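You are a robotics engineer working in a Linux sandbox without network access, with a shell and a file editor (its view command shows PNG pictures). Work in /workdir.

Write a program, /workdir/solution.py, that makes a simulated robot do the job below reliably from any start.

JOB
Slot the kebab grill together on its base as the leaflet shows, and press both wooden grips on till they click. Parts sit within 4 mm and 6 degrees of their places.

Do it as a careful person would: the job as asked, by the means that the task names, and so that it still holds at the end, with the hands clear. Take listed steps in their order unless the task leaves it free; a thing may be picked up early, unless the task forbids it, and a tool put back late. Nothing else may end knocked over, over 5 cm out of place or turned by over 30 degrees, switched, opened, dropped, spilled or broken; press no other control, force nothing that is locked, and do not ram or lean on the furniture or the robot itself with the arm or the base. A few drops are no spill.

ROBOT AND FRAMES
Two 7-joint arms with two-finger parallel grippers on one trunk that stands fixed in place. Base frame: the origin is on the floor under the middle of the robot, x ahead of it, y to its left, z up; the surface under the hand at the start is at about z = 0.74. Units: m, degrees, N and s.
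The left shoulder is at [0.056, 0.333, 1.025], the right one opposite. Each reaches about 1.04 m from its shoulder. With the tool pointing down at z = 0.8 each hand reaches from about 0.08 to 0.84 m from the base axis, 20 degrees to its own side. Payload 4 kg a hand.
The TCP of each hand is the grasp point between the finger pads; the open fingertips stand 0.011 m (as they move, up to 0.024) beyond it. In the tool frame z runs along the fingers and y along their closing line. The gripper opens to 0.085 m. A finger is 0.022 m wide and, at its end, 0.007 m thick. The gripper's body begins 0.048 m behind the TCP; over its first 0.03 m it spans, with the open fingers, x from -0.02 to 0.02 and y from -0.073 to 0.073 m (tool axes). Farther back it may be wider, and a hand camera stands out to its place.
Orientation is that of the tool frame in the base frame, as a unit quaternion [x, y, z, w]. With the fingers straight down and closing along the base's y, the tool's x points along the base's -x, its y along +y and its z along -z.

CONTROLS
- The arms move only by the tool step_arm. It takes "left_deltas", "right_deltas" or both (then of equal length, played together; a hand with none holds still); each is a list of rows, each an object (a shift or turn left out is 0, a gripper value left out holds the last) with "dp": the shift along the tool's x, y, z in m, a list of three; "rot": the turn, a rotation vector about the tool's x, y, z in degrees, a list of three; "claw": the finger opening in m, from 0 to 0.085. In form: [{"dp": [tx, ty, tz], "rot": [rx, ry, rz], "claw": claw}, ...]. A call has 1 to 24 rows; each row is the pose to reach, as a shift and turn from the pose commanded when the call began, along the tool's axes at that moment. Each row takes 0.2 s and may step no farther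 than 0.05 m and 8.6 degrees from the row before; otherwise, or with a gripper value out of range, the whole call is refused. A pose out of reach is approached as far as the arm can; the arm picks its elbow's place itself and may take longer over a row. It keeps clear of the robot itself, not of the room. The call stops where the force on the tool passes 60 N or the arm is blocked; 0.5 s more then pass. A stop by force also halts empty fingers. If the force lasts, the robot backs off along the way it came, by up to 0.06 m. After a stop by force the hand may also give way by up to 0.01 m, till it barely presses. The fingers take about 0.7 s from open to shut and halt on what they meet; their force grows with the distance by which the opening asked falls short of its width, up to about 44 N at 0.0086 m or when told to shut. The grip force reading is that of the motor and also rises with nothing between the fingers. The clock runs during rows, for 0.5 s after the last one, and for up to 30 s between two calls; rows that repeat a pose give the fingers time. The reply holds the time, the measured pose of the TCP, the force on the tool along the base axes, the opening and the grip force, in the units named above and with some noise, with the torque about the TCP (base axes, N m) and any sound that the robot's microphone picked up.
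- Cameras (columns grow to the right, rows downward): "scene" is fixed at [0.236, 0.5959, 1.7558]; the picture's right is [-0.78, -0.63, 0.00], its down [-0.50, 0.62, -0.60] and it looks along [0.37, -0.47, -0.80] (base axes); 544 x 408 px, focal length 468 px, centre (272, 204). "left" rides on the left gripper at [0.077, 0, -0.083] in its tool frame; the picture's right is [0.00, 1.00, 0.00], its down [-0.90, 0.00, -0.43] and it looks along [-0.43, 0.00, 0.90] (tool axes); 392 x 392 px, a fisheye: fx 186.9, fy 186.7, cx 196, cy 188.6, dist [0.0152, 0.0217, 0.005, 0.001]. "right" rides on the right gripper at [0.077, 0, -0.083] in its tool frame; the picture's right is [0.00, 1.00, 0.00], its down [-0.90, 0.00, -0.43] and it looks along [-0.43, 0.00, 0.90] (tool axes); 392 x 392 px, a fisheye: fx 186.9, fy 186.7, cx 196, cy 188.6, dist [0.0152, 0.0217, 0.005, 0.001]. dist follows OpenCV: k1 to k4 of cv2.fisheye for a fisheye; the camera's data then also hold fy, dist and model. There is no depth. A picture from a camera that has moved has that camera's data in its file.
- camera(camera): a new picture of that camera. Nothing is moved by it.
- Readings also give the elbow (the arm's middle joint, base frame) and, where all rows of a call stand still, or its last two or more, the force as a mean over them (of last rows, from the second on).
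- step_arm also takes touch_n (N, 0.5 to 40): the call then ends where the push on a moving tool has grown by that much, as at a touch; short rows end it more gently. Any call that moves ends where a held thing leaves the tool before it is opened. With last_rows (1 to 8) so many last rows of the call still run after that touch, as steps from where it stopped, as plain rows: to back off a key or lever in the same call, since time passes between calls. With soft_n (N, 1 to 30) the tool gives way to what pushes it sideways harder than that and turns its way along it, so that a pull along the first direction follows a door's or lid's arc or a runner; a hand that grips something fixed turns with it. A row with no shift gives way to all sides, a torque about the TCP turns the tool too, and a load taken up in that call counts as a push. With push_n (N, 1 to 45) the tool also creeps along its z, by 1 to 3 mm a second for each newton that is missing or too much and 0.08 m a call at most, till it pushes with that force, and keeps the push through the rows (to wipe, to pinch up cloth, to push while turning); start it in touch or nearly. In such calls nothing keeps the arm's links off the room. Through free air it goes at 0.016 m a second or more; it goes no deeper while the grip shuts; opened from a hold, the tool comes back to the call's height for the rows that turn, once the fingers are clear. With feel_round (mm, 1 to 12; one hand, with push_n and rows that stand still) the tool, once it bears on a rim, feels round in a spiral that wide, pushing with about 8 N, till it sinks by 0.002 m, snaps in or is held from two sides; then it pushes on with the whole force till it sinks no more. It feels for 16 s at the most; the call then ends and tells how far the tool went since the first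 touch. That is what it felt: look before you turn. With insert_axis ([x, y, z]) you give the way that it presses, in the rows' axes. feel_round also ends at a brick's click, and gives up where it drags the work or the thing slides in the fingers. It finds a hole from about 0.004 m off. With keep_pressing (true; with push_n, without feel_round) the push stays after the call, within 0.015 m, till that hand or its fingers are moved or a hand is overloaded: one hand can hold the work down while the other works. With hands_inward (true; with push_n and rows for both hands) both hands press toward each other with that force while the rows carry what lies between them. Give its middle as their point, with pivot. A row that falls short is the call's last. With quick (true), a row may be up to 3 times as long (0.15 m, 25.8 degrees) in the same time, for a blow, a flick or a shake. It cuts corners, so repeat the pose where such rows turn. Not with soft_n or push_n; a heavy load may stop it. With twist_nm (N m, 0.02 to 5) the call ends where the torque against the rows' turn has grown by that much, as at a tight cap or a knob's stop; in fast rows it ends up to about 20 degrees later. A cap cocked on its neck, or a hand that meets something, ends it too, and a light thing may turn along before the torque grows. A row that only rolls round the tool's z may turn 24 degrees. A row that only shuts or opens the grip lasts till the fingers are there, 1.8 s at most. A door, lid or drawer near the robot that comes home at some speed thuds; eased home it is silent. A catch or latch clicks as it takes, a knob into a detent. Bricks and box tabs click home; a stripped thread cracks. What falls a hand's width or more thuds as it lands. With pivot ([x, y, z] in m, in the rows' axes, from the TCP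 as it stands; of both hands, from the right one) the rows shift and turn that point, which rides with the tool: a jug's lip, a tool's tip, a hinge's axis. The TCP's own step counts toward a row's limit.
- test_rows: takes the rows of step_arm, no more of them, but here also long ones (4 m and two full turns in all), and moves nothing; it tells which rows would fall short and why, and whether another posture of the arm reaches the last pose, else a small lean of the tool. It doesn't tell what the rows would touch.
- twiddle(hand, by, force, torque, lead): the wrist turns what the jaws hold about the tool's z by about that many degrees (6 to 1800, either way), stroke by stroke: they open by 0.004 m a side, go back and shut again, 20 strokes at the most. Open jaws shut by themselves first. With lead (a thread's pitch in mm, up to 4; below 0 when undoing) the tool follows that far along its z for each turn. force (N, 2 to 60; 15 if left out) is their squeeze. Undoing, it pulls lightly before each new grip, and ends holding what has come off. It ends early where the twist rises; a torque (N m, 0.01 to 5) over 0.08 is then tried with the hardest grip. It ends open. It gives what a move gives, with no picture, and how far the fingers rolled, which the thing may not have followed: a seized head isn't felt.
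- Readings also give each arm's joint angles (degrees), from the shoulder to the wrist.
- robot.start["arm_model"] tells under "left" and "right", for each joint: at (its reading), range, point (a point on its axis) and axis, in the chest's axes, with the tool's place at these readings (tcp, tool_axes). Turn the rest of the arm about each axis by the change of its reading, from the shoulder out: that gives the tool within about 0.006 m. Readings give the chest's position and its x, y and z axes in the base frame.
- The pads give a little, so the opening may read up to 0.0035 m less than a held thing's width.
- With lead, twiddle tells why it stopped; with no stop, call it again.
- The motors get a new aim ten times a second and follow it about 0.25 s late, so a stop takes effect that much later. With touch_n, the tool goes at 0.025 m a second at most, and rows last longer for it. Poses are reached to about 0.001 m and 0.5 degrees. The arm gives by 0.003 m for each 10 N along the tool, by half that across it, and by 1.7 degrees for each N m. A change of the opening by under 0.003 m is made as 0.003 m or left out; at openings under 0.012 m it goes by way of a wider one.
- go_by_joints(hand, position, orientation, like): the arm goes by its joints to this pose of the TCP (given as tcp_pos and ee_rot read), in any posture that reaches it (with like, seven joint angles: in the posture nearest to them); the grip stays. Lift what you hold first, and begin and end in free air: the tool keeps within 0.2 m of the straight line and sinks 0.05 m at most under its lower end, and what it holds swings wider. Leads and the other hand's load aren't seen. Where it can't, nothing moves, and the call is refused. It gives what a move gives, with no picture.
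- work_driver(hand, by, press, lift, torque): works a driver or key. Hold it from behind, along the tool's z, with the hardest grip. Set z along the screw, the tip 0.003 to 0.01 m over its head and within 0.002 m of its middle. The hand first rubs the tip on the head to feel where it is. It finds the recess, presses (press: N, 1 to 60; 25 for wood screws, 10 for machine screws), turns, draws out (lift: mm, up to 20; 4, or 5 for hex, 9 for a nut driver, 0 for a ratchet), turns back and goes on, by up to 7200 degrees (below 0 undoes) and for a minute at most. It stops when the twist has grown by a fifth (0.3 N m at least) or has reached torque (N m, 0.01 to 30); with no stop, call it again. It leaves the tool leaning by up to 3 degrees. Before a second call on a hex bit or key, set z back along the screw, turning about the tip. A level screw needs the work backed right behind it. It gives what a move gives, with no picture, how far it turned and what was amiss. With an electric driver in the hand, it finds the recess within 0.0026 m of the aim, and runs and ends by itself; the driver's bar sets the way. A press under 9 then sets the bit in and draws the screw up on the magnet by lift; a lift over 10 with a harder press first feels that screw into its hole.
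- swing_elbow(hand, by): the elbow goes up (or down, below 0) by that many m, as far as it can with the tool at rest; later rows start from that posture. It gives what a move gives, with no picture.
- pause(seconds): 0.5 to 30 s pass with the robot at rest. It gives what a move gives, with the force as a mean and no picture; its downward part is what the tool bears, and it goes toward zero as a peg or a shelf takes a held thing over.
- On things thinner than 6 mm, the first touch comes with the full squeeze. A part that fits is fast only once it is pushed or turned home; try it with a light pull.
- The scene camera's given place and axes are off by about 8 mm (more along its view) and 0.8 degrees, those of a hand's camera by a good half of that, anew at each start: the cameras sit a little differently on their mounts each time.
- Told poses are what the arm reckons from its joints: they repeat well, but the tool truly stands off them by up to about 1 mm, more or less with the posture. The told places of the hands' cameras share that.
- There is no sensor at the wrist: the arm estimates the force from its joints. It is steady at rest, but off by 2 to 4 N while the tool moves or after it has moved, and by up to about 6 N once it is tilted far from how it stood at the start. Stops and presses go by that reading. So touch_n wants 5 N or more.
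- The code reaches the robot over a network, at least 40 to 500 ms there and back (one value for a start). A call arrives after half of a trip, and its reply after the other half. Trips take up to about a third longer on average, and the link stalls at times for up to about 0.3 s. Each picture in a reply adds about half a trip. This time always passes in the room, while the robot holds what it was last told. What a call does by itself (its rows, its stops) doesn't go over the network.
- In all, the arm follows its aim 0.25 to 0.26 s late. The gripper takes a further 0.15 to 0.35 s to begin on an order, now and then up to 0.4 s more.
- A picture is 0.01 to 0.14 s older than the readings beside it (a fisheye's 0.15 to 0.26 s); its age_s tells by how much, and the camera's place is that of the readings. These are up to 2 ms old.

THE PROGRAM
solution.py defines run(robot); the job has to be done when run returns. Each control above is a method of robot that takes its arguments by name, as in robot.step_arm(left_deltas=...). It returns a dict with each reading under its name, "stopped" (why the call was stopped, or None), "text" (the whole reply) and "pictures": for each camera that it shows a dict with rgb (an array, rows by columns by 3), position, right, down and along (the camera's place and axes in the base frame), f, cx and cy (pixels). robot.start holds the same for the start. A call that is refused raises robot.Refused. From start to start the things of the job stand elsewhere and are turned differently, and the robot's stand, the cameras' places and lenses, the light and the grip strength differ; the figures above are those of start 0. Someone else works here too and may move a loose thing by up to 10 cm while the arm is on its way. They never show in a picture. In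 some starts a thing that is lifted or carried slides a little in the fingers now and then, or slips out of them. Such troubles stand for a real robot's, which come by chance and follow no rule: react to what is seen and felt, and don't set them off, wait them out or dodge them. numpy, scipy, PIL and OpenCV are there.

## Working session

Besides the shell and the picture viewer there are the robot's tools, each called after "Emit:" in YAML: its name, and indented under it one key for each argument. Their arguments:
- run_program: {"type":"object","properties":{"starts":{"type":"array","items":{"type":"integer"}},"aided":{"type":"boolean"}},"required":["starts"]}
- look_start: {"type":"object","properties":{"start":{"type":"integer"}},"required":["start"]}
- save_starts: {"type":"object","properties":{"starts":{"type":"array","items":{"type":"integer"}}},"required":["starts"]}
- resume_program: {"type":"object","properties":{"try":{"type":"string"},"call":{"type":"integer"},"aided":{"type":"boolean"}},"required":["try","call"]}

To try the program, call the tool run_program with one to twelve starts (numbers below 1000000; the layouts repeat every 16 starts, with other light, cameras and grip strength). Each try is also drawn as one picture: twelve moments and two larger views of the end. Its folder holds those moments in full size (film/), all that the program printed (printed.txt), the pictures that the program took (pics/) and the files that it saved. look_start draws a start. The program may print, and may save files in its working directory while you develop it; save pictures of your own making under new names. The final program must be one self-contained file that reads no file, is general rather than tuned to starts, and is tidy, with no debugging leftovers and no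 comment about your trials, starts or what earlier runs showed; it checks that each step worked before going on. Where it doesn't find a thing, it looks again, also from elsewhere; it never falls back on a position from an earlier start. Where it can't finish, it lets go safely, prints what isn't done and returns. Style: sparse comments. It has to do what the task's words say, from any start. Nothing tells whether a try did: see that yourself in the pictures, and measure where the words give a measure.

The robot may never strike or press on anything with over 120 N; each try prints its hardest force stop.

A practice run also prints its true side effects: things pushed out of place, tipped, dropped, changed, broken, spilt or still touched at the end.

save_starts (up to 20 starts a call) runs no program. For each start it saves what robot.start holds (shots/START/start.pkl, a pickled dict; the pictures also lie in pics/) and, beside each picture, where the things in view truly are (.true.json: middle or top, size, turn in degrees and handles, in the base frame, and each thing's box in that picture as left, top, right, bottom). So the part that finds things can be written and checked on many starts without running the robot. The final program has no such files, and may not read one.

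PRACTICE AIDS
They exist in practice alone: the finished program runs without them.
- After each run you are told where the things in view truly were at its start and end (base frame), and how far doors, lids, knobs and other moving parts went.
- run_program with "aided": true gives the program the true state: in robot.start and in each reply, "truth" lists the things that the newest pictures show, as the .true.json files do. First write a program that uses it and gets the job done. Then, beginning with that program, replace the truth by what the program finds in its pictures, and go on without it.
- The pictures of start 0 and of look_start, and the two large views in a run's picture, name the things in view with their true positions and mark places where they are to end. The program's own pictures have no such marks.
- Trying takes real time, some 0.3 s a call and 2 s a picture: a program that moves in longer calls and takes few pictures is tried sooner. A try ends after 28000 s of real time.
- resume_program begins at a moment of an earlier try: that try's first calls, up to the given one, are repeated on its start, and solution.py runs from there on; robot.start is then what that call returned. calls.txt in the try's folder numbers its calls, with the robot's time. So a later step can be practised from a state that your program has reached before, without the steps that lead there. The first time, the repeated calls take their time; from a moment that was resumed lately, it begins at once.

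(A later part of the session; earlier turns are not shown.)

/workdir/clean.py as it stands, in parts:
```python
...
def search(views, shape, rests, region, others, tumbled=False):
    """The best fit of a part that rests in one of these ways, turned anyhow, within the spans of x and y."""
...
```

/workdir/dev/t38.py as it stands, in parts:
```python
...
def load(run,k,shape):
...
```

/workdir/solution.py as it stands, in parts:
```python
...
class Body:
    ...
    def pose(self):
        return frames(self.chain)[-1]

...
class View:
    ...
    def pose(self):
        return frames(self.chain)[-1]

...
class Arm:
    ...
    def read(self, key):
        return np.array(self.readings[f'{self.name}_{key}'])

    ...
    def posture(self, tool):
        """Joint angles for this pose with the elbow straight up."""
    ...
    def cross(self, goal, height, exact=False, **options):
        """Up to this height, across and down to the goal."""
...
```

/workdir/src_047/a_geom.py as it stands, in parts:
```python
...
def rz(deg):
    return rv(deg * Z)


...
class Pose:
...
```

```bash
cd /workdir && cat dev/r.sh dev/drop.py dev/res.py dev/z_log.py; ls runs | tail -15; cat dev/callat.sh
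```

```text
#!/bin/bash
# rescue lines of runs
for r in "$@"; do echo "== $r"; grep -a "DROP\|fallen\|rescue\|hand_over\|hanging\|\* \|SETBACK\|<take\|>install\|GIVEUP\|BUG" /workdir/runs/$r/log.txt | grep -av "TROUBLE\|wood\|as much as was asked" | sed -E "s/; the commanded pose is now the measured one//; s/stopped in row//; s/\[\('grill base.*\(' end plate'/END/; s/, \('side plate.*//; s/  +/ /g" | cut -c1-${W:-210}; done
# builds a practice solution.py that lets parts fall on purpose: drop.py "{'end plate':1,...}" stop_after_fitted seed
import sys,os
os.system('cd /workdir && ./mk.sh')
open('/workdir/solution.py','a').write(f'''

_TO_DROP, _STOP, _SEED = {sys.argv[1]}, {sys.argv[2]}, {sys.argv[3]}
_carry = Hands.carry
def _dropping_carry(j, way, goal, height=None):
    shape, arm = way.part.shape, way.arm
    if 'rng' not in _S: _S['rng'] = np.random.default_rng(_SEED + int(np.asarray(j.robot.start['pictures']['scene']['rgb']).sum()))
    rng = _S['rng']
    if way.part in j.loose and not way.part.tumbled and _TO_DROP.get(shape.name, 0) > 0 and (
            height is None and True or height and rng.random() < 0.3):
        _TO_DROP[shape.name] -= 1
        follow = arm.follow
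        def cut(poses, *a, **k):
            if len(poses) < 6: return follow(poses, *a, **k)
            del arm.follow
            n = int(rng.uniform(0.3, 0.6) * len(poses)); start = arm.pose
            rows = [{{'dp': d.t.tolist(), 'rot': rotvec(d.R).tolist()}} for d in (start.inv() * p for p in poses[:n])]
            if n > 24: follow(poses[:n - 10]); start = arm.pose; rows = [{{'dp': d.t.tolist(), 'rot': rotvec(d.R).tolist()}} for d in (start.inv() * p for p in poses[n - 10:n])]
            rows[-3 if len(rows) > 2 else 0]['claw'] = min(way.width + 0.015, 0.085)
            arm.call('step_arm', **{{arm.name + '_deltas': rows}}); arm.call('pause', seconds=1); arm.claw(max(way.width - 0.009, 0)); L('DROP', shape.name, arm.pose.t)
            raise Trouble('dropped on purpose')
        arm.follow = cut
    try: return _carry(j, way, goal, height)
    finally: arm.__dict__.pop('follow', None)
Hands.carry = _dropping_carry
_step2 = Job.step
def _limited(j):
    if len(j.fitted) >= _STOP: L('ENOUGH'); raise Enough('enough')
    _step2(j)
Job.step = _limited
_w3 = Job.work
def _few(j, attempt):
    if attempt > 3: L('GIVEUP'); raise Enough('giveup')
    _w3(j, attempt)
Job.work = _few
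''')
# builds solution.py that restores the job's state from a shot of an earlier run (for resume_program)
import sys,pickle,os,numpy as np
run,k=sys.argv[1],int(sys.argv[2]); stop=sys.argv[3] if len(sys.argv)>3 else 'None'
spot=sys.argv[4]
os.system('cd /workdir && ./mk.sh')
S=pickle.load(open(f'/workdir/runs/{run}/shots.pkl','rb')); st=pickle.load(open('/workdir/shots/0/start.pkl','rb'))
mounts={c:[np.array(x).tolist() for x in [d for d in S if d['cam']==c][-1]['mount']] for c in('left','right')}
lit=lambda B:[(n,t.tolist(),R.tolist()) for n,t,R in B]
model={a:{'point':[np.array(st['arm_model'][a]['point'][0]).tolist()]} for a in('left','right')}
open('/workdir/solution.py','a').write(f'''

_SH = {{s.name: s for s in (BASE, END, SIDE, COAL, GRID, GRIP, RACK)}}
_init2 = Job.__init__
def _restored(j, robot):
    robot.start.setdefault('arm_model', {model!r})
    _init2(j, robot)
    for a in j.arms: a.mount.renew(Pose(*{mounts!r}[a.name]))
    B = [fixed(_SH[n], Pose(t, R)) for n, t, R in {lit(S[k]['bodies'])!r}]
    j.base = B[0]; j.furniture = [b for b in B if b.shape is RACK]
    for b in B[1:]:
        if b.shape is RACK: continue
        home = [p for p in j.vacant(b.shape) if b.pose.near(j.base.pose * p, 0.006, 6)]
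        j.enter(b.shape, home[0]) if home else j.loose.append(b)
    j.ground = cv2.convexHull(np.concatenate([Pose(t, R)(_SH[n].rim) for n, t, R in {lit(S[8]['bodies'])!r}])[:, :2].astype(np.float32))
    for a in j.arms: a.bound = (a.side * j.ground[:, 0, 1]).max() + 0.15
    j.spot = np.array({spot})
    j.stands = [fixed(_SH[n], Pose(t, R)) for n, t, R in {lit(S[8]['bodies'][1:5])!r}]
Job.__init__ = _restored
_step2 = Job.step
def _limited(j):
    if len(j.fitted) >= {stop}: raise Enough('enough')
    _step2(j)
Job.step = _limited
''')
open('/workdir/solution.py','a').write('''
_w3 = Job.work
def _few(j, attempt):
    if attempt > 3: L('GIVEUP'); raise Enough('giveup')
    _w3(j, attempt)
Job.work = _few
''')


# ---- development logging ----
import pickle as _pk, traceback as _tb, time as _time
np.set_printoptions(suppress=True, linewidth=220, precision=4)
_S = {'shots': [], 'log': open('log.txt', 'w'), 'job': None, 'truth': [], 'depth': 0, 'events': []}
_NAMES = {'grill base': BASE, 'grill end plate': END, 'grill side plate': SIDE, 'charcoal plate': COAL, 'wire grid': GRID, 'wooden grip': GRIP}
class Enough(BaseException): pass
def _now(): return _S['job'].arms[0].readings['time'] if _S['job'] else 0
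def L(*a):
    print('%6.1f' % _now(), ' ' * _S['depth'], *a, file=_S['log'], flush=True)
def _err(body):
    T = [t for t in _S['truth'] if _NAMES.get(t['name']) is body.shape]
    if not T: return ''
    t = min(T, key=lambda t: norm(centre(body) - t['centre']))
    return 'err %s t%.0f/%.0f' % (((centre(body) - t['centre']) * 1000).round(1), t['tilt'], body.pose.tilt)
def _show(x):
    if isinstance(x, Body): return '%s%s y%.0f' % (x.shape.name[:4], centre(x).round(3), x.pose.yaw)
    if isinstance(x, Way): return '%s %s lean%.0f c%.1f' % (x.arm.name, _show(x.part) + ' w%.0f ' % (x.width * 1000) + _show(x.goal), angle(x.tool().R[:, 2], -Z), x.cost)
    if isinstance(x, Pose): return 'P%s y%.0f' % (x.t.round(3), x.yaw)
    if isinstance(x, (bool, np.bool_)): return str(x)
    if isinstance(x, float): return '%.2f' % x
    return ''
def _wrap(cls, name, after=None, quiet=False):
    if not hasattr(cls, name): return
    f = getattr(cls, name)
    def g(self, *a, **k):
        if not quiet: L('>' + name, *[_show(x) for x in a])
        _S['depth'] += 1; t0 = _time.process_time()
        try: r = f(self, *a, **k)
        except Trouble as e:
            L('TROUBLE in', name, e); raise
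        finally: _S['depth'] -= 1
        if after: after(self, r, *a)
        elif r is not None: L('<' + name, _show(r), 'cpu %.0f' % (_time.process_time() - t0))
        return r
    setattr(cls, name, g)
_call = Arm.call
def _logged_call(self, control, **k):
    try: return _call(self, control, **k)
    finally:
        extra = [l for l in self.readings['text'].split('\n') if l and not l.startswith(('time', 'left', 'right', 'chest'))]
        if extra: L('  *', self.name, self.pose.t, 'F', self.read('ft_force'), 'gap', self.gap, [e[:160] for e in extra], self.read('joint angles').round())
Arm.call = _logged_call
_follow = Arm.follow
def _logged_follow(self, poses, *a, **k):
    p0 = self.pose; r = _follow(self, poses, *a, **k)
    if not r and 'touch_n' not in k: L('  * SHORT', self.name, 'from', p0.t, 'to', poses[-1].t, poses[-1].R[:, 2].round(2), 'at', self.pose.t, self.pose.R[:, 2].round(2), 'off %.1f' % norm(rotvec(self.pose.R.T @ poses[-1].R)), len(poses), self.read('joint angles').round(), self.posture(poses[-1]).round())
    return r
Arm.follow = _logged_follow
def _look(self, arm):
    rep = self.robot.camera(camera=arm.name); d = dict(rep['pictures'][arm.name])
    d.update(cam=arm.name, truth=rep.get('truth'), tag='%.0f' % _now(), mount=(arm.mount.pose.t, arm.mount.pose.R),
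             state={k: v for k, v in arm.readings.items() if k not in ('arm_model', 'pictures', 'text', 'truth')},
             bodies=[(b.shape.name, b.pose.t, b.pose.R) for b in self.besides()])
    if _S['shots'] and _S['shots'][-1]['tag'] == d['tag']: _S['truth'] = _S['truth'] + (d['truth'] or [])
    else: _S['truth'] = d['truth'] or []
    _S['shots'].append(d)
    v = View(d, arm.mount, [(a.pose, a.gap) for a in (arm, self.other(arm))]); v.n = len(_S['shots']) - 1
    return v
Bench.look = _look
_fit = fit
def fit(views, bodies, *a, **k):
    _fit(views, bodies, *a, **k); _S['last'] = bodies
    for v in views:
        _S['shots'][v.n]['fit'] = ((v.pose.t, v.pose.R), [(b.shape.name, b.pose.t, b.pose.R) for b in bodies])
def _scores(bs): return ' '.join('%s %.2f/%d' % (b.shape.name[:4], b.score, b.seen) for b in bs)
def _after_gauge(self, seat, way, place, turn):
    d = way.arm.pose * way.held; g = seat * way.held; slid = way.first.inv() * way.held if hasattr(way, 'first') else Pose()
    L('gauge #%d' % (len(_S['shots']) - 2), 'off', ((d.inv() * g).t * 1000).round(1), rotvec(d.R.T @ g.R).round(2), 'slid', (slid.t * 1000).round(1), rotvec(slid.R).round(1), _scores(_S['last']), _err(_S['last'][0]))
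def _after_take(self, ok, way):
    if ok: way.first = way.held; L('<take', _show(way), 'gap', way.arm.gap, 'force', way.arm.read('grip_force'), 'span %.3f' % norm(way.arm.stretch(way.arm.pose)), way.arm.read('joint angles').round())
    else: L('<take none', len(self.misses), 'gap', way.arm.gap)
def _after_track(self, r, part, views, *a):
    L('track', [v.n for v in views][:3], _show(part), _scores(_S['last']), _err(part),
      *(['play'] + [(b.chain[1].x * b.chain[1].sigma * [1e3, 1e3, 1e3, 1, 1, 1]).round(1) for b in list(self.fitted.values())[-2:]] if part is self.base else []))
def _after_survey(self, r):
    for b in self.grill + self.loose: L('  ', _show(b), '%.2f' % b.score, _err(b))
_shift = Arm.shift
def _logged_shift(self, d):
    p = self.pose.t; _shift(self, d)
    _S.setdefault('steps', []).append('%.1f:%.1f%s' % ((self.pose.t[2] - 0.74) * 1000, self.push, '' if norm(d[:2]) < 5e-4 else '~'))
Arm.shift = _logged_shift
def _after_steps(self, r, *a):
    L('steps', r, ' '.join(_S.pop('steps', [])), *(['seat %.1f' % ((a[1].t[2] - 0.74) * 1000), 'F', a[0].arm.read('ft_force')] if len(a) > 1 and isinstance(a[1], Pose) else []))
_wrap(Bench, 'survey', lambda s, r, v: _after_survey(s, r)); _wrap(Bench, 'review', lambda s, r, *a: _after_survey(s, r)); _wrap(Bench, 'track', _after_track, True)
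_wrap(Bench, 'find', lambda s, r, sh, *a: s.ground is not None and L('find', sh.name, r and (_show(r), '%.2f' % r.rating, _err(r))), True)
_wrap(Bench, 'find_fallen', lambda s, r, sh, *a: L('fallen', sh.name, r and (_show(r), '%.2f' % r.rating, r.tumbled, _err(r))), True)
def _after_hanging(self, part, way, views):
    s = way.pads.inv() * (views[0].tool.pose.inv() * part.pose) * way.held.inv() * way.pads
    if way.part.tumbled: L('hanging #%d' % views[0].n, 'slid', (s.t * 1000).round(1), rotvec(s.R).round(1), '%.2f' % part.score, _err(part))
_wrap(Hands, 'hanging', _after_hanging, True)
_wrap(Hands, 'take', _after_take, True); _wrap(Hands, 'gauge', _after_gauge, True); _wrap(Hands, 'lower', _after_steps, True); _wrap(Hands, 'press', _after_steps, True)
for _n in ('base_goal', 'vantage', 'headroom'): _wrap(Job, _n, None, True)
for _n in 'install click relay drag recentre let_go rescue hand_over'.split(): _wrap(Job, _n)
_work = Job.work
def _logged_work(self, *a):
    try: _work(self, *a)
    except Exception as e:
        isinstance(e, Trouble) or L('BUG', _tb.format_exc()[-900:]); L('SETBACK', repr(e), _truth_now(self.robot) if _S['truth'] else ''); raise
Job.work = _logged_work
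def _truth_now(robot):
    return [(t['name'][-10:], t['centre'], t['yaw'], t['tilt']) for t in robot.camera(camera='scene').get('truth') or [] if t['name'] in _NAMES]
_rolled = rolled_right
def rolled_right(views, grip, others):
    b = _rolled(views, grip, others); L('rolled', 'cap', b.pose.R[:, 2].round(2), 'rating %.2f' % b.rating, [(t['yaw'], t['tilt']) for t in _S['truth'] if t['name'] == 'wooden grip' and norm(centre(b) - t['centre']) < .02][:1]); return b
_init = Bench.__init__
def _logged_init(self, robot): _init(self, robot); _S['job'] = self
Bench.__init__ = _logged_init
_tour = Bench.tour
def _logged_tour(self, n):
    r = _tour(self, n); _S['truth'] = [t for d in _S['shots'][-8:] for t in d['truth'] or []]; L('tour', len(_S['shots']) - 8); return r
Bench.tour = _logged_tour
def _verdict(robot):
    T = {}
    for c in ('left', 'right', 'scene'):
        for t in robot.camera(camera=c).get('truth') or []:
            if t['name'] in _NAMES: T[t['name'], tuple(t['centre'])] = t
    base = [t for t in T.values() if t['name'] == 'grill base']
    if not base: return
    B = flat(*base[0]['centre'][:2], TABLE, base[0]['yaw']); out = []; worst = 0
    for t in T.values():
        sh = _NAMES[t['name']]
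        if sh is BASE: continue
        e = min((B.inv()(t['centre']) - p(sh.middle) for p in PLACES[sh]), key=norm) * 1000
        worst = max(worst, norm(e)); out.append('%s%s' % (sh.name[:4], e.round().astype(int)) + (' t%d' % t['tilt'] if t['tilt'] > 1 else ''))
    L('VERDICT', 'OK' if worst < 4 and len(out) == 8 else 'BAD', len(out), 'worst %.1f' % worst, *out)
_run = run
def run(robot):
    try: _run(robot)
    except Enough: L('ENOUGH')
    except Exception:
        L(' < '.join(l.strip() for l in _tb.format_exc().splitlines()[::-1] if l.startswith('    ') and '^' not in l and '~' not in l and 'try:' not in l)[:500], _tb.format_exc().splitlines()[-1]); print(_tb.format_exc().splitlines()[-1])
    finally:
        if _S['truth']: _verdict(robot)
        _pk.dump(_S['shots'], open('shots.pkl', 'wb'))
046_start58
046_start59
047_start2
048_start100
048_start101
048_start102
048_start103
048_start104
048_start105
048_start106
048_start107
048_start108
048_start109
048_start110
048_start111
#!/bin/bash
# the last call before the tour that follows a setback at time $2
awk -v t=$2 '$2>t-1 && $2<t+45 {printf "%s:%s:%s ", $1,$2,substr($4,1,2)}' /workdir/runs/$1/calls.txt; echo
```

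```bash
cd /workdir && for s in 101 102 103; do echo "== $s"; grep -av "hardest press" runs/048_start$s/log.txt | grep -a "DROP\|fallen\|rescue\|hand_over\|hanging\|\* \|SETBACK\|<take\|>install\|GIVEUP\|BUG" | grep -av "TROUBLE\|wood\|as much as was asked" | sed -E "s/; the commanded pose is now the measured one//; s/stopped in row//; s/\[\('grill base.*\(' end plate'/END/; s/, \('side plate.*//; s/  +/ /g" | cut -c1-260 | head -40; done; head -c 1500 runs/048_start103/calls.txt
```

```text
== 101
 177.2 <take left end [0.646 0.392 0.827] y90 w3 lean0 c0.0 gap 0.0027 force 20.9 span 0.613 [ -6. 45. 1. 68. 0. 67. -84.]
 177.2 >install left end [0.646 0.392 0.827] y90 w3 lean0 c0.0 P[-0.115 0. 0.012] y90
 181.3 * left [0.6311 0.3053 1.0645] F [0.9 0.2 0.6] gap 0.018 ['heard: thud'] [ 1. 38. -4. 49. 3. 93. -75.]
 184.7 DROP end plate [0.6312 0.3046 1.0644]
 184.7 SETBACK Trouble('dropped on purpose') END, [0.602, 0.343, 0.812], -5.0, 18)
 291.1 fallen end plate ('end [0.603 0.344 0.812] y85', '0.74', True, 'err [ 0.8 1.1 -0.4] t18/18')
 291.1 >rescue left end [0.603 0.344 0.812] y85 w3 lean47 c8.3
 349.2 <take left end [0.603 0.345 0.813] y85 w3 lean48 c8.3 gap 0.0027 force 21.0 span 0.520 [34. 51. 4. 91. 53. 61. 20.]
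 349.2 >hand_over left end [0.603 0.345 0.813] y85 w3 lean112 c8.3 right end [0.58 0.05 1.004] y-83 w3 lean63 c0.0
 378.9 hanging #20 slid [ -2.6 -0.4 -29.3] [ -1.2 -14.8 0.2] 0.64 err [ 25. -19.9 -29.6] t50/56
 378.9 <hand_over left end [0.603 0.345 0.813] y85 w3 lean98 c8.3 cpu 1
 378.9 SETBACK Trouble('the end plate cannot be brought into a fitting hold') END, [0.535, 0.035, 1.031], 149.0, 50)
 526.4 fallen end plate ('end [0.612 0.331 0.861] y80', '0.81', True, 'err [-0.4 2.7 1.6] t36/37')
 526.4 >rescue left end [0.612 0.331 0.861] y80 w3 lean26 c7.0
 584.1 <take left end [0.612 0.329 0.86 ] y80 w3 lean26 c7.0 gap 0.0027 force 21.0 span 0.476 [ 22. 28. 7. 101. 28. 38. 48.]
 584.1 >hand_over left end [0.612 0.329 0.86 ] y80 w3 lean53 c7.0 right end [ 0.58 -0.1 1.004] y-113 w3 lean63 c0.0
 606.0 hanging #32 slid [-1.1 0.4 -9.4] [-1.2 -4.7 0. ] 0.62 err [ 27.4 -11.1 -21.2] t51/60
 606.0 <hand_over left end [0.612 0.329 0.86 ] y80 w3 lean49 c7.0 cpu 1
 606.0 SETBACK Trouble('the end plate cannot be brought into a fitting hold') END, [0.545, -0.096, 1.021], 119.0, 51)
 751.0 fallen end plate ('end [0.684 0.316 0.771] y39', '0.89', True, 'err [-0.4 2.4 1.4] t80/81')
 751.0 >rescue left end [0.684 0.316 0.771] y39 w3 lean10 c3.7
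 803.4 <take left end [0.684 0.316 0.772] y39 w3 lean10 c3.7 gap 0.0032 force 20.8 span 0.645 [ 13. 58. 5. 58. 6. 67. -49.]
 803.4 >hand_over left end [0.684 0.316 0.772] y39 w3 lean10 c3.7 right end [ 0.48 -0.1 1.005] y-150 w3 lean0 c0.0
 820.2 * left [ 0.5047 -0.0473 0.9932] F [-0.6 1.7 -1.7] gap 0.0 [' 24 (left hand): the held thing left the tool'] [-32. 89. -82. 120. 28. -14. 150.]
 820.2 SETBACK Trouble('the part slipped out of the fingers') END, [0.687, -0.329, 0.774], 137.0, 72)
 834.2 GIVEUP
== 102
 162.8 <take none 0 gap 0.0461
 222.3 <take none 0 gap 0.0464
 293.1 <take left base[0.679 0.121 0.759] y90 w3 lean0 c0.0 gap 0.0029 force 22.0 span 0.579 [23. 51. 0. 77. -0. 51. 67.]
 333.4 <take left end [0.747 0.44 0.828] y90 w3 lean20 c2.9 gap 0.0029 force 21.7 span 0.704 [ 3. 63. 12. 34. 10. 83. -89.]
 333.4 >install left end [0.747 0.44 0.828] y90 w3 lean20 c2.9 P[-0.115 0. 0.012] y90
 338.1 * left [0.7063 0.2989 1.065 ] F [0.6 0.7 1. ] gap 0.018 ['heard: thud'] [ 12. 48. 7. 32. 9. 96. -67.]
 340.9 DROP end plate [0.7065 0.2989 1.065 ]
 340.9 SETBACK Trouble('dropped on purpose') END, [0.731, 0.205, 0.767], 178.0, 104)
 445.6 fallen end plate ('end [0.732 0.205 0.768] y-129', '0.91', True, 'err [0.9 0.4 1.1] t104/105')
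 445.6 >rescue left end [0.732 0.205 0.768] y-129 w3 lean23 c5.1
 500.3 <take left end [0.731 0.205 0.77 ] y-129 w3 lean23 c5.1 gap 0.0029 force 21.4 span 0.678 [ 23. 64. 1. 46. 21. 78. 106.]
 500.3 >hand_over left end [0.731 0.205 0.77 ] y-129 w3 lean23 c5.1 right end [ 0.48 -0.1 1.005] y150 w3 lean0 c0.0
 510.4 * left [ 0.5037 -0.0022 1.0175] F [ 0.4 -0.7 -1.4] gap 0.0 ['heard: thud, thud, thud', ' 21 (left hand): the held thing left the tool'] [-34. 58. -72. 103. -20. 28. 174.]
 510.4 SETBACK Trouble('the part slipped out of the fingers') END, [0.234, -0.086, 0.064], 22.0, 92)
 511.5 * left [ 0.5031 -0.002 1.0298] F [-0.6 -1.1 -0.6] gap 0.0 ['heard: thud'] [-34. 57. -74. 103. -18. 29. 171.]
 618.1 fallen end plate ('end [0.622 0.079 0.779] y0', '0.78', True, 'err [ -60.2 -360.9 -48.1] t0/89')
 618.1 >rescue left end [0.622 0.079 0.779] y0 w3 lean3 c2.6
 663.4 <take none 1 gap 0.0202
 663.4 >rescue left end [0.624 0.079 0.772] y1 w3 lean3 c2.6
 705.3 <take none 2 gap 0.0202
 705.3 >rescue left end [0.626 0.077 0.773] y-0 w18 lean0 c3.0
 740.5 <take none 3 gap 0.0349
 740.5 >rescue left end [0.621 0.083 0.782] y0 w18 lean1 c3.0
 782.8 <take none 4 gap 0.0349
 782.8 >rescue left end [0.62 0.078 0.783] y1 w18 lean2 c3.1
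 822.8 <take none 5 gap 0.0349
 822.8 >rescue left end [0.62 0.083 0.783] y0 w18 lean1 c3.0
 872.5 <take none 6 gap 0.0349
 872.5 >rescue left end [0.622 0.077 0.774] y-1 w3 lean3 c3.6
 904.1 <take none 7 gap 0.0202
 904.1 >rescue left end [0.621 0.077 0.769] y2 w3 lean4 c3.6
 929.8 <take none 7 gap 0.0202
 958.9 <take left end [0.683 0.441 0.827] y90 w3 lean0 c0.0 gap 0.0029 force 22.0 span 0.656 [-10. 52. 0. 54. -0. 74. -79.]
 958.9 >install left end [0.683 0.441 0.827] y90 w3 lean0 c0.0 P[-0.115 0. 0.012] y90
== 103
 192.1 <take left end [0.597 0.241 0.827] y90 w3 lean0 c0.0 gap 0.0027 force 20.8 span 0.570 [ 10. 40. 2. 79. -1. 61. -99.]
 192.1 >install left end [0.597 0.241 0.827] y90 w3 lean0 c0.0 P[0.115 0. 0.012] y90
 196.7 * left [0.6048 0.1789 1.0651] F [-0.4 -1.2 -1.1] gap 0.0181 ['heard: thud'] [ 14. 37. -3. 51. 2. 92. -80.]
 200.0 DROP end plate [0.6046 0.179 1.0644]
 200.0 SETBACK Trouble('dropped on purpose') END, [0.701, 0.179, 0.748], 170.0, 95)
 316.9 fallen end plate ('end [0.702 0.179 0.749] y-100', '0.96', True, 'err [ 1.4 -0.1 0.6] t95/95')
 316.9 >rescue left end [0.702 0.179 0.749] y-100 w3 lean5 c2.6
 376.7 <take left end [0.703 0.184 0.753] y-101 w3 lean8 c2.6 gap 0.0032 force 21.2 span 0.677 [ 16. 65. 2. 46. -5. 77. -92.]
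 376.7 >hand_over left end [0.703 0.184 0.753] y-101 w3 lean8 c2.6 right end [ 0.48 -0.1 1.005] y150 w3 lean0 c0.0
 386.2 * left [0.6319 0.125 1.0285] F [ 1.5 -1. -1.7] gap 0.0 ['heard: thud, thud', 'stopped (left hand): the held thing left the tool'] [ 19. 39. 3. 54. -6. 82. -77.]
 386.2 SETBACK Trouble('the part slipped out of the fingers') END, [0.6, 0.031, 0.773], -103.0, 93)
 503.4 fallen end plate ('end [0.602 0.031 0.774] y87', '0.89', True, 'err [1.6 0.4 1.3] t93/93')
 503.4 >rescue left end [0.602 0.031 0.774] y87 w3 lean21 c2.3
 563.2 <take left end [0.601 0.032 0.774] y87 w3 lean20 c2.3 gap 0.0027 force 20.6 span 0.582 [ 19. 51. -7. 76. -18. 51. -99.]
 563.2 >hand_over left end [0.601 0.032 0.774] y87 w3 lean20 c2.3 right end [ 0.48 -0.1 1.005] y0 w3 lean0 c0.0
 587.8 hanging #30 slid [ 0.3 -0. 1.8] [-0.5 -1.8 0.2] 0.75 err [ 1. 1.2 -0.7] t1/1
 598.6 * SHORT left from [ 0.4385 -0.0732 0.9719] to [0.4388 0.0268 0.9719] [-0. -1. -0.] at [ 0.4294 -0.018 0.9719] [-0.03 -1. 0.01] off 1.7 11 [-35. 80. -66. 118. -65. 28. 70.] [ -1. 52. 0. 119. -89. 90. 81.]
 598.6 SETBACK Trouble('the left arm was held up: 8 (left hand): the arm was blocked (upper arm on something outside)') END, [0.478, -0.101, 1.002], -92.0, 0)
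 738.5 fallen end plate ('end [0.573 0.067 0.765] y170', '0.90', True, 'err [1.4 0.3 1. ] t107/107')
 738.5 >rescue left end [0.573 0.067 0.765] y170 w3 lean17 c3.2
 795.5 <take left end [0.575 0.068 0.765] y170 w3 lean17 c3.2 gap 0.0027 force 20.9 span 0.531 [ 15. 47. -10. 88. -15. 44. -1.]
 795.5 >hand_over left end [0.575 0.068 0.765] y170 w3 lean17 c3.2 right end [ 0.48 -0.1 1.005] y0 w3 lean0 c0.0
 822.7 hanging #42 slid [ 1.8 -0.1 1.4] [ 0.3 0.4 -0.2] 0.79 err [0.7 0.8 0.4] t1/1
 834.9 * SHORT left from [ 0.5202 -0.0732 0.9716] to [0.5203 0.0268 0.9719] [-0. -1. -0.] at [ 0.5074 -0.0223 0.9699] [-0.04 -1. -0.01] off 2.3 12 [-34. 106. -97. 102. 34. 29. 158.] [ -1. 55. 0. 103. -89. 90. -111.]
 834.9 SETBACK Trouble('the left arm was held up: 11 (left hand): the arm was blocked (forearm on something outside)') END, [0.48, -0.099, 1.002], 90.0, 0)
 870.8 GIVEUP
1 1.1 s step_arm
2 10.3 s go_by_joints
3 11.5 s step_arm
4 12.7 s step_arm
5 21.0 s go_by_joints
6 22.8 s step_arm
7 24.0 s step_arm
8 24.3 s camera
9 25.7 s step_arm
10 32.1 s go_by_joints
11 33.3 s step_arm
12 34.5 s step_arm
13 35.8 s step_arm
14 37.0 s step_arm
15 37.3 s camera
16 38.7 s step_arm
17 42.0 s go_by_joints
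18 43.2 s step_arm
19 44.4 s step_arm
20 45.6 s step_arm
21 46.8 s step_arm
22 47.1 s camera
23 48.5 s step_arm
24 59.0 s go_by_joints
25 60.2 s step_arm
26 61.4 s step_arm
27 62.6 s step_arm
28 63.8 s step_arm
29 64.2 s camera
30 65.5 s step_arm
31 71.8 s go_by_joints
32 73.0 s step_arm
33 74.2 s step_arm
34 77.4 s go_by_joints
35 79.1 s step_arm
36 80.3 s step_arm
37 81.5 s step_arm
38 82.7 s step_arm
39 83.0 s camera
40 84.4 s step_arm
41 90.8 s go_by_joints
42 92.0 s step_arm
43 93.2 s step_arm
44 94.4 s step_arm
45 95.6 s step_arm
46 95.9 s camera
47 97.3 s step_arm
48 100.6 s go_by_joints
49 101.8 s step_arm
50 103.0 s step_arm
51 104.2 s step_arm
52 105.5 s step_arm
53 105.8 s camera
54 107.1 s step_arm
55 117.4 s go_by_joints
56 118.6 s step_arm
57 119.8 s step_arm
58 121.0 s step_arm
59 121.3 s camera
60 122.7 s step_arm
61 128.9 s go_by_joints
62 130.1 s step_arm
63 161.4 s step_arm
64 167.9 s go_by_joints
65 169.3 s step_arm
66 169.7 s camera
67 172.1 s step_arm
68 173.3 s step_arm
69 174.5 s step_arm
70 175.7 s step_arm
71 177.0 s step_arm
72 177.3 s camera
73 178.7 s step_arm
74 179.9 s step_arm
75 181.1 s step_arm
76 182.3 s step_arm
77 185.7 
```

```bash
cd /workdir && awk '$2>560 && $2<602' runs/048_start103/calls.txt | tr '\n' ';'; echo; python3 - <<'E'
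import pickle,numpy as np,glob
np.set_printoptions(suppress=True,linewidth=200,precision=3)
st=pickle.load(open('shots/0/start.pkl','rb'))
print({k:np.round(v,1).tolist() for k,v in st['arm_model']['left'].items() if k in('range',)})
for r in sorted(glob.glob('runs/048_*')):
    S=pickle.load(open(r+'/shots.pkl','rb'))
    import re
    for l in open(r+'/log.txt',errors='ignore'):
        m=re.search(r'hanging #(\d+)',l)
        if m:
            s=S[int(m[1])]['state']
            print(r[-3:],m[1],S[int(m[1])]['cam'],np.round(s['left_joint angles']),np.round(s['left_elbow'],2),np.round(s['right_joint angles']),np.round(s['right_elbow'],2))
E
```

```text
246 561.6 s step_arm;247 563.2 s step_arm;248 567.0 s step_arm;249 569.2 s step_arm;250 575.1 s step_arm;251 576.5 s step_arm;252 577.7 s step_arm;253 578.9 s step_arm;254 582.5 s go_by_joints;255 584.2 s step_arm;256 585.4 s step_arm;257 586.6 s step_arm;258 587.8 s step_arm;259 588.1 s camera;260 588.6 s camera;261 593.2 s step_arm;262 594.8 s step_arm;263 596.2 s step_arm;264 598.6 s step_arm;265 598.9 s camera;266 600.4 s step_arm;
{'range': [[-175.0, 175.0], [-126.0, 126.0], [-175.0, 175.0], [2.0, 145.0], [-175.0, 175.0], [-117.0, 117.0], [-175.0, 175.0]]}
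100 28 left [ -8.  68. -34.  83. -65.  70.  49.] [0.44 0.39 1.19] [ 27.  24.  -2.  55.   1. 101. -29.] [ 0.21 -0.26  1.41]
100 30 right [ 66.   2.  -5. 124.  25.  50.   3.] [0.07 0.32 1.44] [ 35.  35. -20.  84.  13.  64.  30.] [ 0.26 -0.2   1.37]
101 20 left [-13.  50. -10.  76. -61.  93.  -1.] [0.37 0.41 1.3 ] [ 53.   6.  -6. 130. -69. -35. -73.] [ 0.09 -0.3   1.44]
101 32 left [  8.  47.  -4.  63. -57.  82.  -9.] [0.36 0.29 1.31] [ 66.  11.  -4. 124.  79.  63. 110.] [ 0.1  -0.26  1.44]
103 30 left [-29.  88. -74. 116. -77.  15.  82.] [0.42 0.54 1.05] [ 28.  24.  -0.  54.  -0. 102. -28.] [ 0.21 -0.25  1.41]
103 42 left [-27. 105. -95. 100.  35.  20. 158.] [0.42 0.53 0.92] [ 28.  24.  -1.  54.   0. 102. -29.] [ 0.21 -0.25  1.41]
105 23 left [  12.   53.   -2.  117.   77.  -86. -100.] [0.39 0.27 1.28] [ 29.  24.   0.  54.  -0. 102. -29.] [ 0.21 -0.25  1.41]
105 25 right [  6.  34.  -1.  77. -20.  71.  10.] [0.3  0.31 1.37] [ 33.  46.   2.  59.  -2.  75. -43.] [ 0.32 -0.17  1.32]
106 20 left [ 11.  62.  -1.  80. -75. 100.  54.] [0.43 0.26 1.22] [ 29.  24.   0.  54.   0. 102. -59.] [ 0.21 -0.25  1.41]
106 22 right [ 18.  25.  -2.  92. -21.  57. -10.] [0.23 0.28 1.41] [ 24.  35.  -5.  81.   3.  64. -30.] [ 0.28 -0.24  1.37]
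108 23 right [ 33.  28.  -2.  47.   1. 104. -34.] [0.23 0.23 1.4 ] [  6.  45.  -1. 103. -88.  74. -32.] [ 0.36 -0.31  1.32]
108 25 right [ 10.   4.  -8.  90. -17.  68. -45.] [0.09 0.33 1.44] [ 10.  60.  -1.  61. -62.  96. -57.] [ 0.42 -0.27  1.24]
108 27 left [ 31.  41. -24.  72.  17.  69.  18.] [0.3  0.19 1.34] [ 48.  -2.  -3. 128.  20.  41.  35.] [ 0.06 -0.34  1.44]
109 37 left [ -0.  58. -18. 101. -93.  72.  70.] [0.42 0.34 1.25] [ 28.  24.  -1.  54.   0. 102. -29.] [ 0.21 -0.26  1.41]
109 39 right [ 42.   6. -12. 119.  25.  45.  20.] [0.1  0.3  1.44] [ 31.  44. -19.  65.  13.  73.  38.] [ 0.31 -0.18  1.33]
111 27 left [-30. 109. -80. 112. -48.  18. 159.] [0.4  0.54 0.9 ] [ 27.  24.  -3.  54.   1. 102. -29.] [ 0.21 -0.26  1.41]
111 39 right [ 34.  29.  -0.  47.   0. 105. -34.] [0.23 0.22 1.39] [-34. 105. -96. 101.  32.  26. 160.] [ 0.39 -0.57  0.92]
111 41 left [  41.   32.   15.   86.   -9.   63. -104.] [0.24 0.19 1.38] [73. 22. -2. 98. 24. 60. -6.] [ 0.11 -0.18  1.41]
```

```bash
cd /workdir && ./mk.sh final && cat >> solution.py <<'E'

def run(robot):
    np.set_printoptions(suppress=True, linewidth=200, precision=3)
    rd = dict(robot.start); rd.setdefault('arm_model', {'left': {'point': [[0.056,0.333,0]]}, 'right': {'point': [[0.056,-0.333,0]]}})
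    arm = Arm(robot, rd, 'left')
    print(arm.pose.t, arm.read('joint angles'), arm.posture(arm.pose))
    for z in (1.10, 1.15):
      for t, x in (([0.4385, -0.0732, z], -1), ([0.4385, -0.0732, z], 1)):
        R = np.column_stack([np.cross([0,0,x],[0,-1,0]), [0,0,x], [0,-1,0]]).astype(float)
        for R in (R, R @ rz(90)):
          over = Pose(t, R)
          q = arm.posture(over)
          if abs(q[6]-81) > 25: continue
          try:
            r = robot.go_by_joints(hand='left', position=over.t.tolist(), like=q.tolist(), orientation=Rotation.from_matrix(over.R).as_quat().tolist())
            print('ok', q, r['text']); return
          except robot.Refused as e:
            print('refused', q, e)
E
sed -n 1,60p src/a_geom.py
```

```text
1819 clean.py
"""Builds the slot-together kebab grill: end plates, side plates, charcoal plate, grid, grips."""
import collections
import contextlib
import copy
import functools
import itertools
import math

import cv2
import numpy as np
from numpy.linalg import norm
from scipy.spatial import KDTree
from scipy.spatial.transform import Rotation

TABLE = 0.74
X, Y, Z = np.eye(3)
MM = 0.001


def rv(v):
    return cv2.Rodrigues(np.radians(np.asarray(v, float)))[0]


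def rz(deg):
    return rv(deg * Z)


def rotvec(R):
    return Rotation.from_matrix(R).as_rotvec(degrees=True)


def wrap(a, period=360.0):
    return (a + period / 2) % period - period / 2


def heading(v):
    return math.degrees(math.atan2(v[1], v[0]))


def angle(a, b):
    return math.degrees(math.atan2(norm(np.cross(a, b)), a @ b))


def at(p, z):
    return np.array([p[0], p[1], z])


def lattice(*axes):
    return np.stack(np.meshgrid(*axes, indexing='ij'), -1).reshape(-1, len(axes)).astype(float)


class Pose:
    def __init__(self, t=(0, 0, 0), R=np.eye(3)):
        self.t, self.R = np.array(t, float), np.array(R, float)

    def __mul__(self, other):
        return Pose(self(other.t), self.R @ other.R)

    def __call__(self, points):
        return np.asarray(points) @ self.R.T + self.t
```

Emit:
resume_program:
  try: "048_start103"
  call: 249
  aided: true

```text
start 103: the program ran to its end; ended at 570 s after 1 calls; force stops 0; side effects: mangal end1 is still touched; picture: runs/049_start103/film.png
truly, at the start (base frame, m): grill base middle [0.597, -0.118, 0.758], turned 77.0 degrees; grill end plate middle [0.532, 0.24, 0.827], turned 0.0 degrees; grill end plate middle [0.596, 0.24, 0.827], turned 0.0 degrees; grill side plate middle [0.404, 0.24, 0.792], turned -90.0 degrees; grill side plate middle [0.468, 0.24, 0.792], turned -90.0 degrees; charcoal plate middle [0.39, -0.419, 0.761], turned -90.0 degrees; wire grid middle [0.602, -0.475, 0.759], turned -165.0 degrees; wooden grip middle [0.4, -0.097, 0.751], turned -50.0 degrees; wooden grip middle [0.401, -0.215, 0.751], turned -70.0 degrees; leaflet middle [0.87, -0.307, 0.873], turned -86.0 degrees
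truly, at the end (base frame, m): grill base middle [0.597, -0.118, 0.758], turned 77.0 degrees; grill end plate middle [0.532, 0.24, 0.827], turned 0.0 degrees; grill end plate middle [0.6, 0.03, 1.021], turned -106.0 degrees; grill side plate middle [0.404, 0.24, 0.792], turned -90.0 degrees; grill side plate middle [0.468, 0.24, 0.792], turned -90.0 degrees; charcoal plate middle [0.39, -0.419, 0.761], turned -90.0 degrees; wire grid middle [0.602, -0.475, 0.759], turned -165.0 degrees; wooden grip middle [0.4, -0.097, 0.751], turned -50.0 degrees; wooden grip middle [0.401, -0.215, 0.751], turned -70.0 degrees
[0.566 0.004 1.063] [  21.3   38.2   -3.9   52.1  -16.6   85.7 -109.6] [  23.069   38.106    0.      52.166  -19.192   86.1   -108.334]
refused [ 13.904  34.003   0.    116.532  77.837 -83.212  61.259] it found no way there; nothing moved
```

```bash
cd /workdir && cat dev/ed.py dev/mm.py dev/pm.py | head -70; cat src/c_sight.py
```

```text
def sub(p,*pairs):
    p='/workdir/'+p; s=open(p).read()
    for a,b in pairs:
        assert s.count(a)==1,(p,a,s.count(a))
        s=s.replace(a,b)
    open(p,'w').write(s)
def between(p,a,b,new):
    p='/workdir/'+p; s=open(p).read(); i=s.index(a); j=s.index(b,i) if b else len(s)
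    open(p,'w').write(s[:i]+new+s[j:])
# montage over runs: mm.py "[('run',[idx]),...]" cols scale
import sys; sys.path.insert(0,'/workdir/dev')
from mont import *
ims=[]
for run,idx in eval(sys.argv[1]):
    S=pickle.load(open(f'/workdir/runs/{run}/shots.pkl','rb'))
    ims+=[(255*(S[i]['rgb'][:290,:,::-1]/255.)**0.65).astype(np.uint8) for i in idx]
cv2.imwrite('/workdir/v/m.png',montage(ims,int(sys.argv[2]),float(sys.argv[3])))
# montage of a run's pics: pm.py RUN "names" cols scale
import sys,cv2,numpy as np
run=sys.argv[1]; names=sys.argv[2].split(); cols=int(sys.argv[3]); sc=float(sys.argv[4])
import glob
ims=[]
for n in names:
    f=glob.glob(f'/workdir/runs/{run}/pics/{int(n):03d}_*.png')[0]
    im=(255*(cv2.imread(f)[:300]/255.)**0.65).astype(np.uint8); im=cv2.resize(im,None,fx=sc,fy=sc,interpolation=cv2.INTER_CUBIC)
    cv2.putText(im,f.split('/')[-1][:-4],(4,16),0,0.55,(0,255,255),2); ims.append(im)
while len(ims)%cols: ims.append(ims[0]*0)
cv2.imwrite('/workdir/v/m.png',np.vstack([np.hstack(ims[i:i+cols]) for i in range(0,len(ims),cols)]))
# Cameras and model fitting

CAMERA_AXES = np.array([[0, -0.9026, -0.4305], [1, 0, 0], [0, -0.4305, 0.9026]])
CAMERA = Pose([0.077, 0, -0.083], CAMERA_AXES / norm(CAMERA_AXES, axis=0))


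class Link:
    """A pose that a fit may vary; slack is its spread along (mm) and about (degrees) its own axes."""

    def __init__(self, pose, slack=(0,) * 6):
        self.prior, self.pose = pose, pose
        self.sigma = np.array(slack, float) * [MM, MM, MM, 1, 1, 1]
        self.x = np.zeros(6)

    def renew(self, pose, slack=(0,) * 6):
        self.__init__(pose, slack)

    def set(self, x):
        self.x = x
        d = x * self.sigma
        self.pose = self.prior * Pose(d[:3], rv(d[3:]))


def frames(chain):
    return list(itertools.accumulate((link.pose for link in chain), Pose.__mul__))


class Body:
    def __init__(self, shape, *chain, tumbled=False):
        self.shape, self.chain, self.tumbled = shape, chain, tumbled
        self.seen = self.matched = self.rating = 0

    @property
    def pose(self):
        return frames(self.chain)[-1]

    @property
    def score(self):
        return self.matched / (self.seen + 4)

    def distance(self, points):
        return self.shape.distance(self.pose.inv()(points))


def sample(image, uv):
    uv = np.asarray(uv, np.float32)
    return cv2.remap(image, uv[..., 0], uv[..., 1], cv2.INTER_LINEAR)


def nearest_peak(s, response, reach):
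    peak = np.zeros(response.shape, bool)
    peak[:, 1:-1] = (response[:, 1:-1] >= response[:, :-2]) & (response[:, 1:-1] > response[:, 2:])
    k = np.argmax(response * peak * (abs(s) <= reach) * np.exp(-0.5 * (s / reach) ** 2), 1)
    i = np.arange(len(k))
    near = np.clip(k[:, None] + np.arange(-4, 5), 0, len(s) - 1)
    weight = np.maximum(response[i[:, None], near] - 0.75 * response[i, k][:, None], 0) + 1e-9
    return (weight * s[near]).sum(1) / weight.sum(1), response[i, k] * peak[i, k]


class View:
    """One picture of a hand camera. hands lists (tool pose, opening), the camera's own hand first."""

    def __init__(self, picture, mount, hands):
        self.lens = picture['f'], picture['fy'], picture['cx'] - 0.5, picture['cy'] - 0.5, picture['dist']
        axes = np.stack([picture['right'], picture['down'], picture['along']], 1)
        told = Pose(picture['position'], Rotation.from_matrix(axes).as_matrix())
        self.tool = Link(told * CAMERA.inv(), (0.6, 0.6, 0.6, 0.12, 0.12, 0.12))
        self.chain = self.tool, mount
        rgb = np.asarray(picture['rgb'], np.float32)
        self.clear = self.unblocked(rgb.shape[:2], hands)
        self.image = cv2.GaussianBlur(rgb, (0, 0), 0.6)
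        self.image /= self.table_colour()

    @property
    def pose(self):
        return frames(self.chain)[-1]

    def project(self, points):
        fx, fy, cx, cy, k = self.lens
        q = self.pose.inv()(points)
        r = np.hypot(q[..., 0], q[..., 1]) + 1e-12
        a = np.arctan2(r, q[..., 2])
        b = np.minimum(a, 1.4) ** 2
        scale = a * (1 + b * (k[0] + b * (k[1] + b * (k[2] + b * k[3])))) / r
        return np.stack([fx * q[..., 0] * scale + cx, fy * q[..., 1] * scale + cy], -1)

    def cover(self, mask, points, value):
        points = points[self.pose.inv()(points)[..., 2] > 0.005]
        if len(points) > 2:
            cv2.fillConvexPoly(mask, cv2.convexHull(self.project(points).astype(np.int32)), value)

    def unblocked(self, size, hands):
        mask = np.zeros(size, np.uint8)
        for n, (tool, gap) in enumerate(hands):
            for hull in hand_points(round(gap, 3))[:None if n else -1]:
                self.cover(mask, tool(hull), 1)
        rows, columns = np.indices(size)
        mask[np.hypot(columns - self.lens[2], rows - self.lens[3]) > 208] = 1
        mask[[0, -1]] = mask[:, [0, -1]] = 1
        return 1 - cv2.dilate(mask, np.ones((9, 9))).astype(np.float32)

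    def shows(self, uv):
        return sample(self.clear, uv.reshape(1, -1, 2)).reshape(uv.shape[:-1]) > 0.99

    def table_colour(self):
        uv = self.project(lattice(np.arange(0.42, 0.85, 0.01), np.arange(-0.5, 0.5, 0.01), [TABLE]))
        colours = sample(self.image, uv[None])[0][self.shows(uv)]
        if len(colours) < 50:
            colours = self.image[self.clear > 0]
        light = colours.sum(1)
        return np.median(colours[light > 0.8 * np.percentile(light, 85)], 0)

    def colour(self, body):
        """A tumbled body catches the light in its own way, so its colour is read off the picture."""
        if not body.tumbled:
            return body.shape.colour
        uv = self.project(body.pose(body.shape.spots))
        colours = sample(self.image, uv[None])[0]
        colours = colours[self.shows(uv) & (body.shape.likeness(hues(colours)) > 0.3)]
        return np.median(colours, 0) if len(colours) > 2 else body.shape.colour

    def hidden(self, points, bodies):
        out = np.zeros(len(points), bool)
        for body in bodies:
            back = body.pose.inv()
            eye, local = back(self.pose.t), back(points)
            for solid in body.shape.solids:
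                out |= solid.blocks(eye, local)
        return out

    def outline(self, body, bodies):
        """Points on the body's visible outline (its own frame), their pixels, outward normals and wire widths."""
        pose = body.pose
        a, b, n1, n2 = body.shape.edges.transpose(1, 0, 2)
        sight = a - pose.inv()(self.pose.t)
        rim, wire = ((sight * n1).sum(1) < 0) != ((sight * n2).sum(1) < 0), ~n1.any(1)
        pixels = np.minimum(norm(self.project(pose(a)) - self.project(pose(b)), axis=1), 400)
        count = np.diff(np.floor(np.cumsum(pixels * (rim / 3 + wire / 12))), prepend=0).astype(int)
        i = np.repeat(np.arange(len(a)), count)
        if not len(i):
            return [i] * 4
        part = (np.arange(len(i)) - (np.cumsum(count) - count)[i] + 1) / (count[i] + 1)
        points = a[i] + part[:, None] * (b - a)[i]
        uv = self.project(pose(points))
        along = self.project(pose(points + 1e-4 * (b - a)[i])) - uv
        normal = along[:, ::-1] * [1, -1] / (norm(along, axis=1, keepdims=True) + 1e-15)
        outward = self.project(pose(points + 1e-5 * (n1 + n2)[i])) - uv
        normal *= np.copysign(1, (outward * normal).sum(1))[:, None]
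        width = wire[i] * WIRE * self.lens[0] / norm(pose(points) - self.pose.t, axis=1)
        keep = self.shows(uv) & ~self.hidden(pose(points), bodies)
        return points[keep], uv[keep], normal[keep], width[keep]

    def profile(self, uv, normal, offsets):
        line, across = uv[:, None] + offsets[..., None] * normal[:, None], (normal[:, ::-1] * [1, -1])[:, None]
        return sum(sample(self.image, line + k * across) for k in (-1, 0, 1)) / 3

    def find_edges(self, uv, normal, reach, body):
        """Along each normal: offset, strength and full contrast of the step from the body to the background."""
        s = np.arange(-reach - 1, reach + 3.01, 0.25)
        profile, colour = self.profile(uv, normal, s), self.colour(body)
        contrast = profile[:, -3:].mean(1) - colour
        bleed = 0.25 * contrast.mean(1) / (contrast + 2 * colour).mean(1)  # light spreads into the dark side
        if body.tumbled and body.shape is SIDE:  # its hue tells it from its own shadow
            profile, contrast = (2 * (c - c.mean(-1, keepdims=True)) for c in (profile, contrast))
        size = norm(contrast, axis=1)
        step = ((profile[:, 6:] - profile[:, :-6]) * contrast[:, None]).sum(2) / (size[:, None] + 1e-6)
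        offset, strength = nearest_peak(s[3:-3], step, reach)
        return offset + bleed, strength, size

    def find_wires(self, uv, normal, reach, width):
        """The same for thin lines, which may be lighter or darker than what lies on both sides."""
        s, width = np.arange(-reach - 1, reach + 1.01, 0.25), width[:, None]
        left, right = (self.profile(uv, normal, s + k * (width / 2 + 1.5)) for k in (-1, 1))
        inside = [self.profile(uv, normal, s + k * width) - (left + right) / 2 for k in (-0.3, 0, 0.3)]
        ridge = norm(inside, axis=3).mean(0) - norm(left - right, axis=2) / 2
        return *nearest_peak(s, ridge, reach), np.ones(len(uv))


def fit(views, bodies, others=(), reaches=(6, 4, 2.5, 2)):
    """Moves all links of the views and bodies till the outlines lie on the pictures' edges."""
    links = [k for k in dict.fromkeys(k for o in (*views, *bodies) for k in o.chain) if k.sigma.any()]
    column = {k: slice(6 * i, 6 * i + 6) for i, k in enumerate(links)}
    for reach in reaches:
        matches = []
        for body in bodies:
            body.seen = body.matched = 0
            for view in views:
                points, uv, normal, width = view.outline(body, [*bodies, *others])
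                if len(points):
                    found = view.find_edges(uv, normal, reach, body)
                    if width.any():
                        found = np.where(width > 0, view.find_wires(uv, normal, reach, width), found)
                    offset, strength, contrast = found
                    ok = (strength > 0.045) & (contrast > 0.15)
                    body.seen += (contrast > 0.15).sum()
                    body.matched += (ok & (abs(offset) < 1)).sum()
                    matches.append((view, body, points[ok], (uv + offset[:, None] * normal)[ok], normal[ok],
                                    np.minimum(strength[ok] / 0.2, 1)))
        for _ in range(3):
            H, g = np.eye(6 * len(links)), np.concatenate([k.x for k in links])
            for view, body, points, target, normal, weight in matches:
                P = body.pose(points)
                uv = view.project(P)
                error = ((uv - target) * normal).sum(1)
                slope = ((view.project(P + 1e-5 * np.eye(3)[:, None]) - uv) * normal).sum(2).T / 1e-5
                J = np.zeros((len(P), len(g)))
                for sign, chain in ((1, body.chain), (-1, view.chain)):
                    for link, frame in zip(chain, frames(chain)):
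                        if link in column:
                            turn = np.radians(np.cross(P - frame.t, slope))
                            J[:, column[link]] += sign * np.hstack([slope @ frame.R, turn @ frame.R]) * link.sigma
                w = weight / (1 + (error / max(reach / 5, 0.4)) ** 2) / 0.6 ** 2
                H += J.T @ (J * w[:, None])
                g += J.T @ (w * error)
            step = np.linalg.solve(H, g)
            for link in links:
                link.set(link.x - step[column[link]])
```

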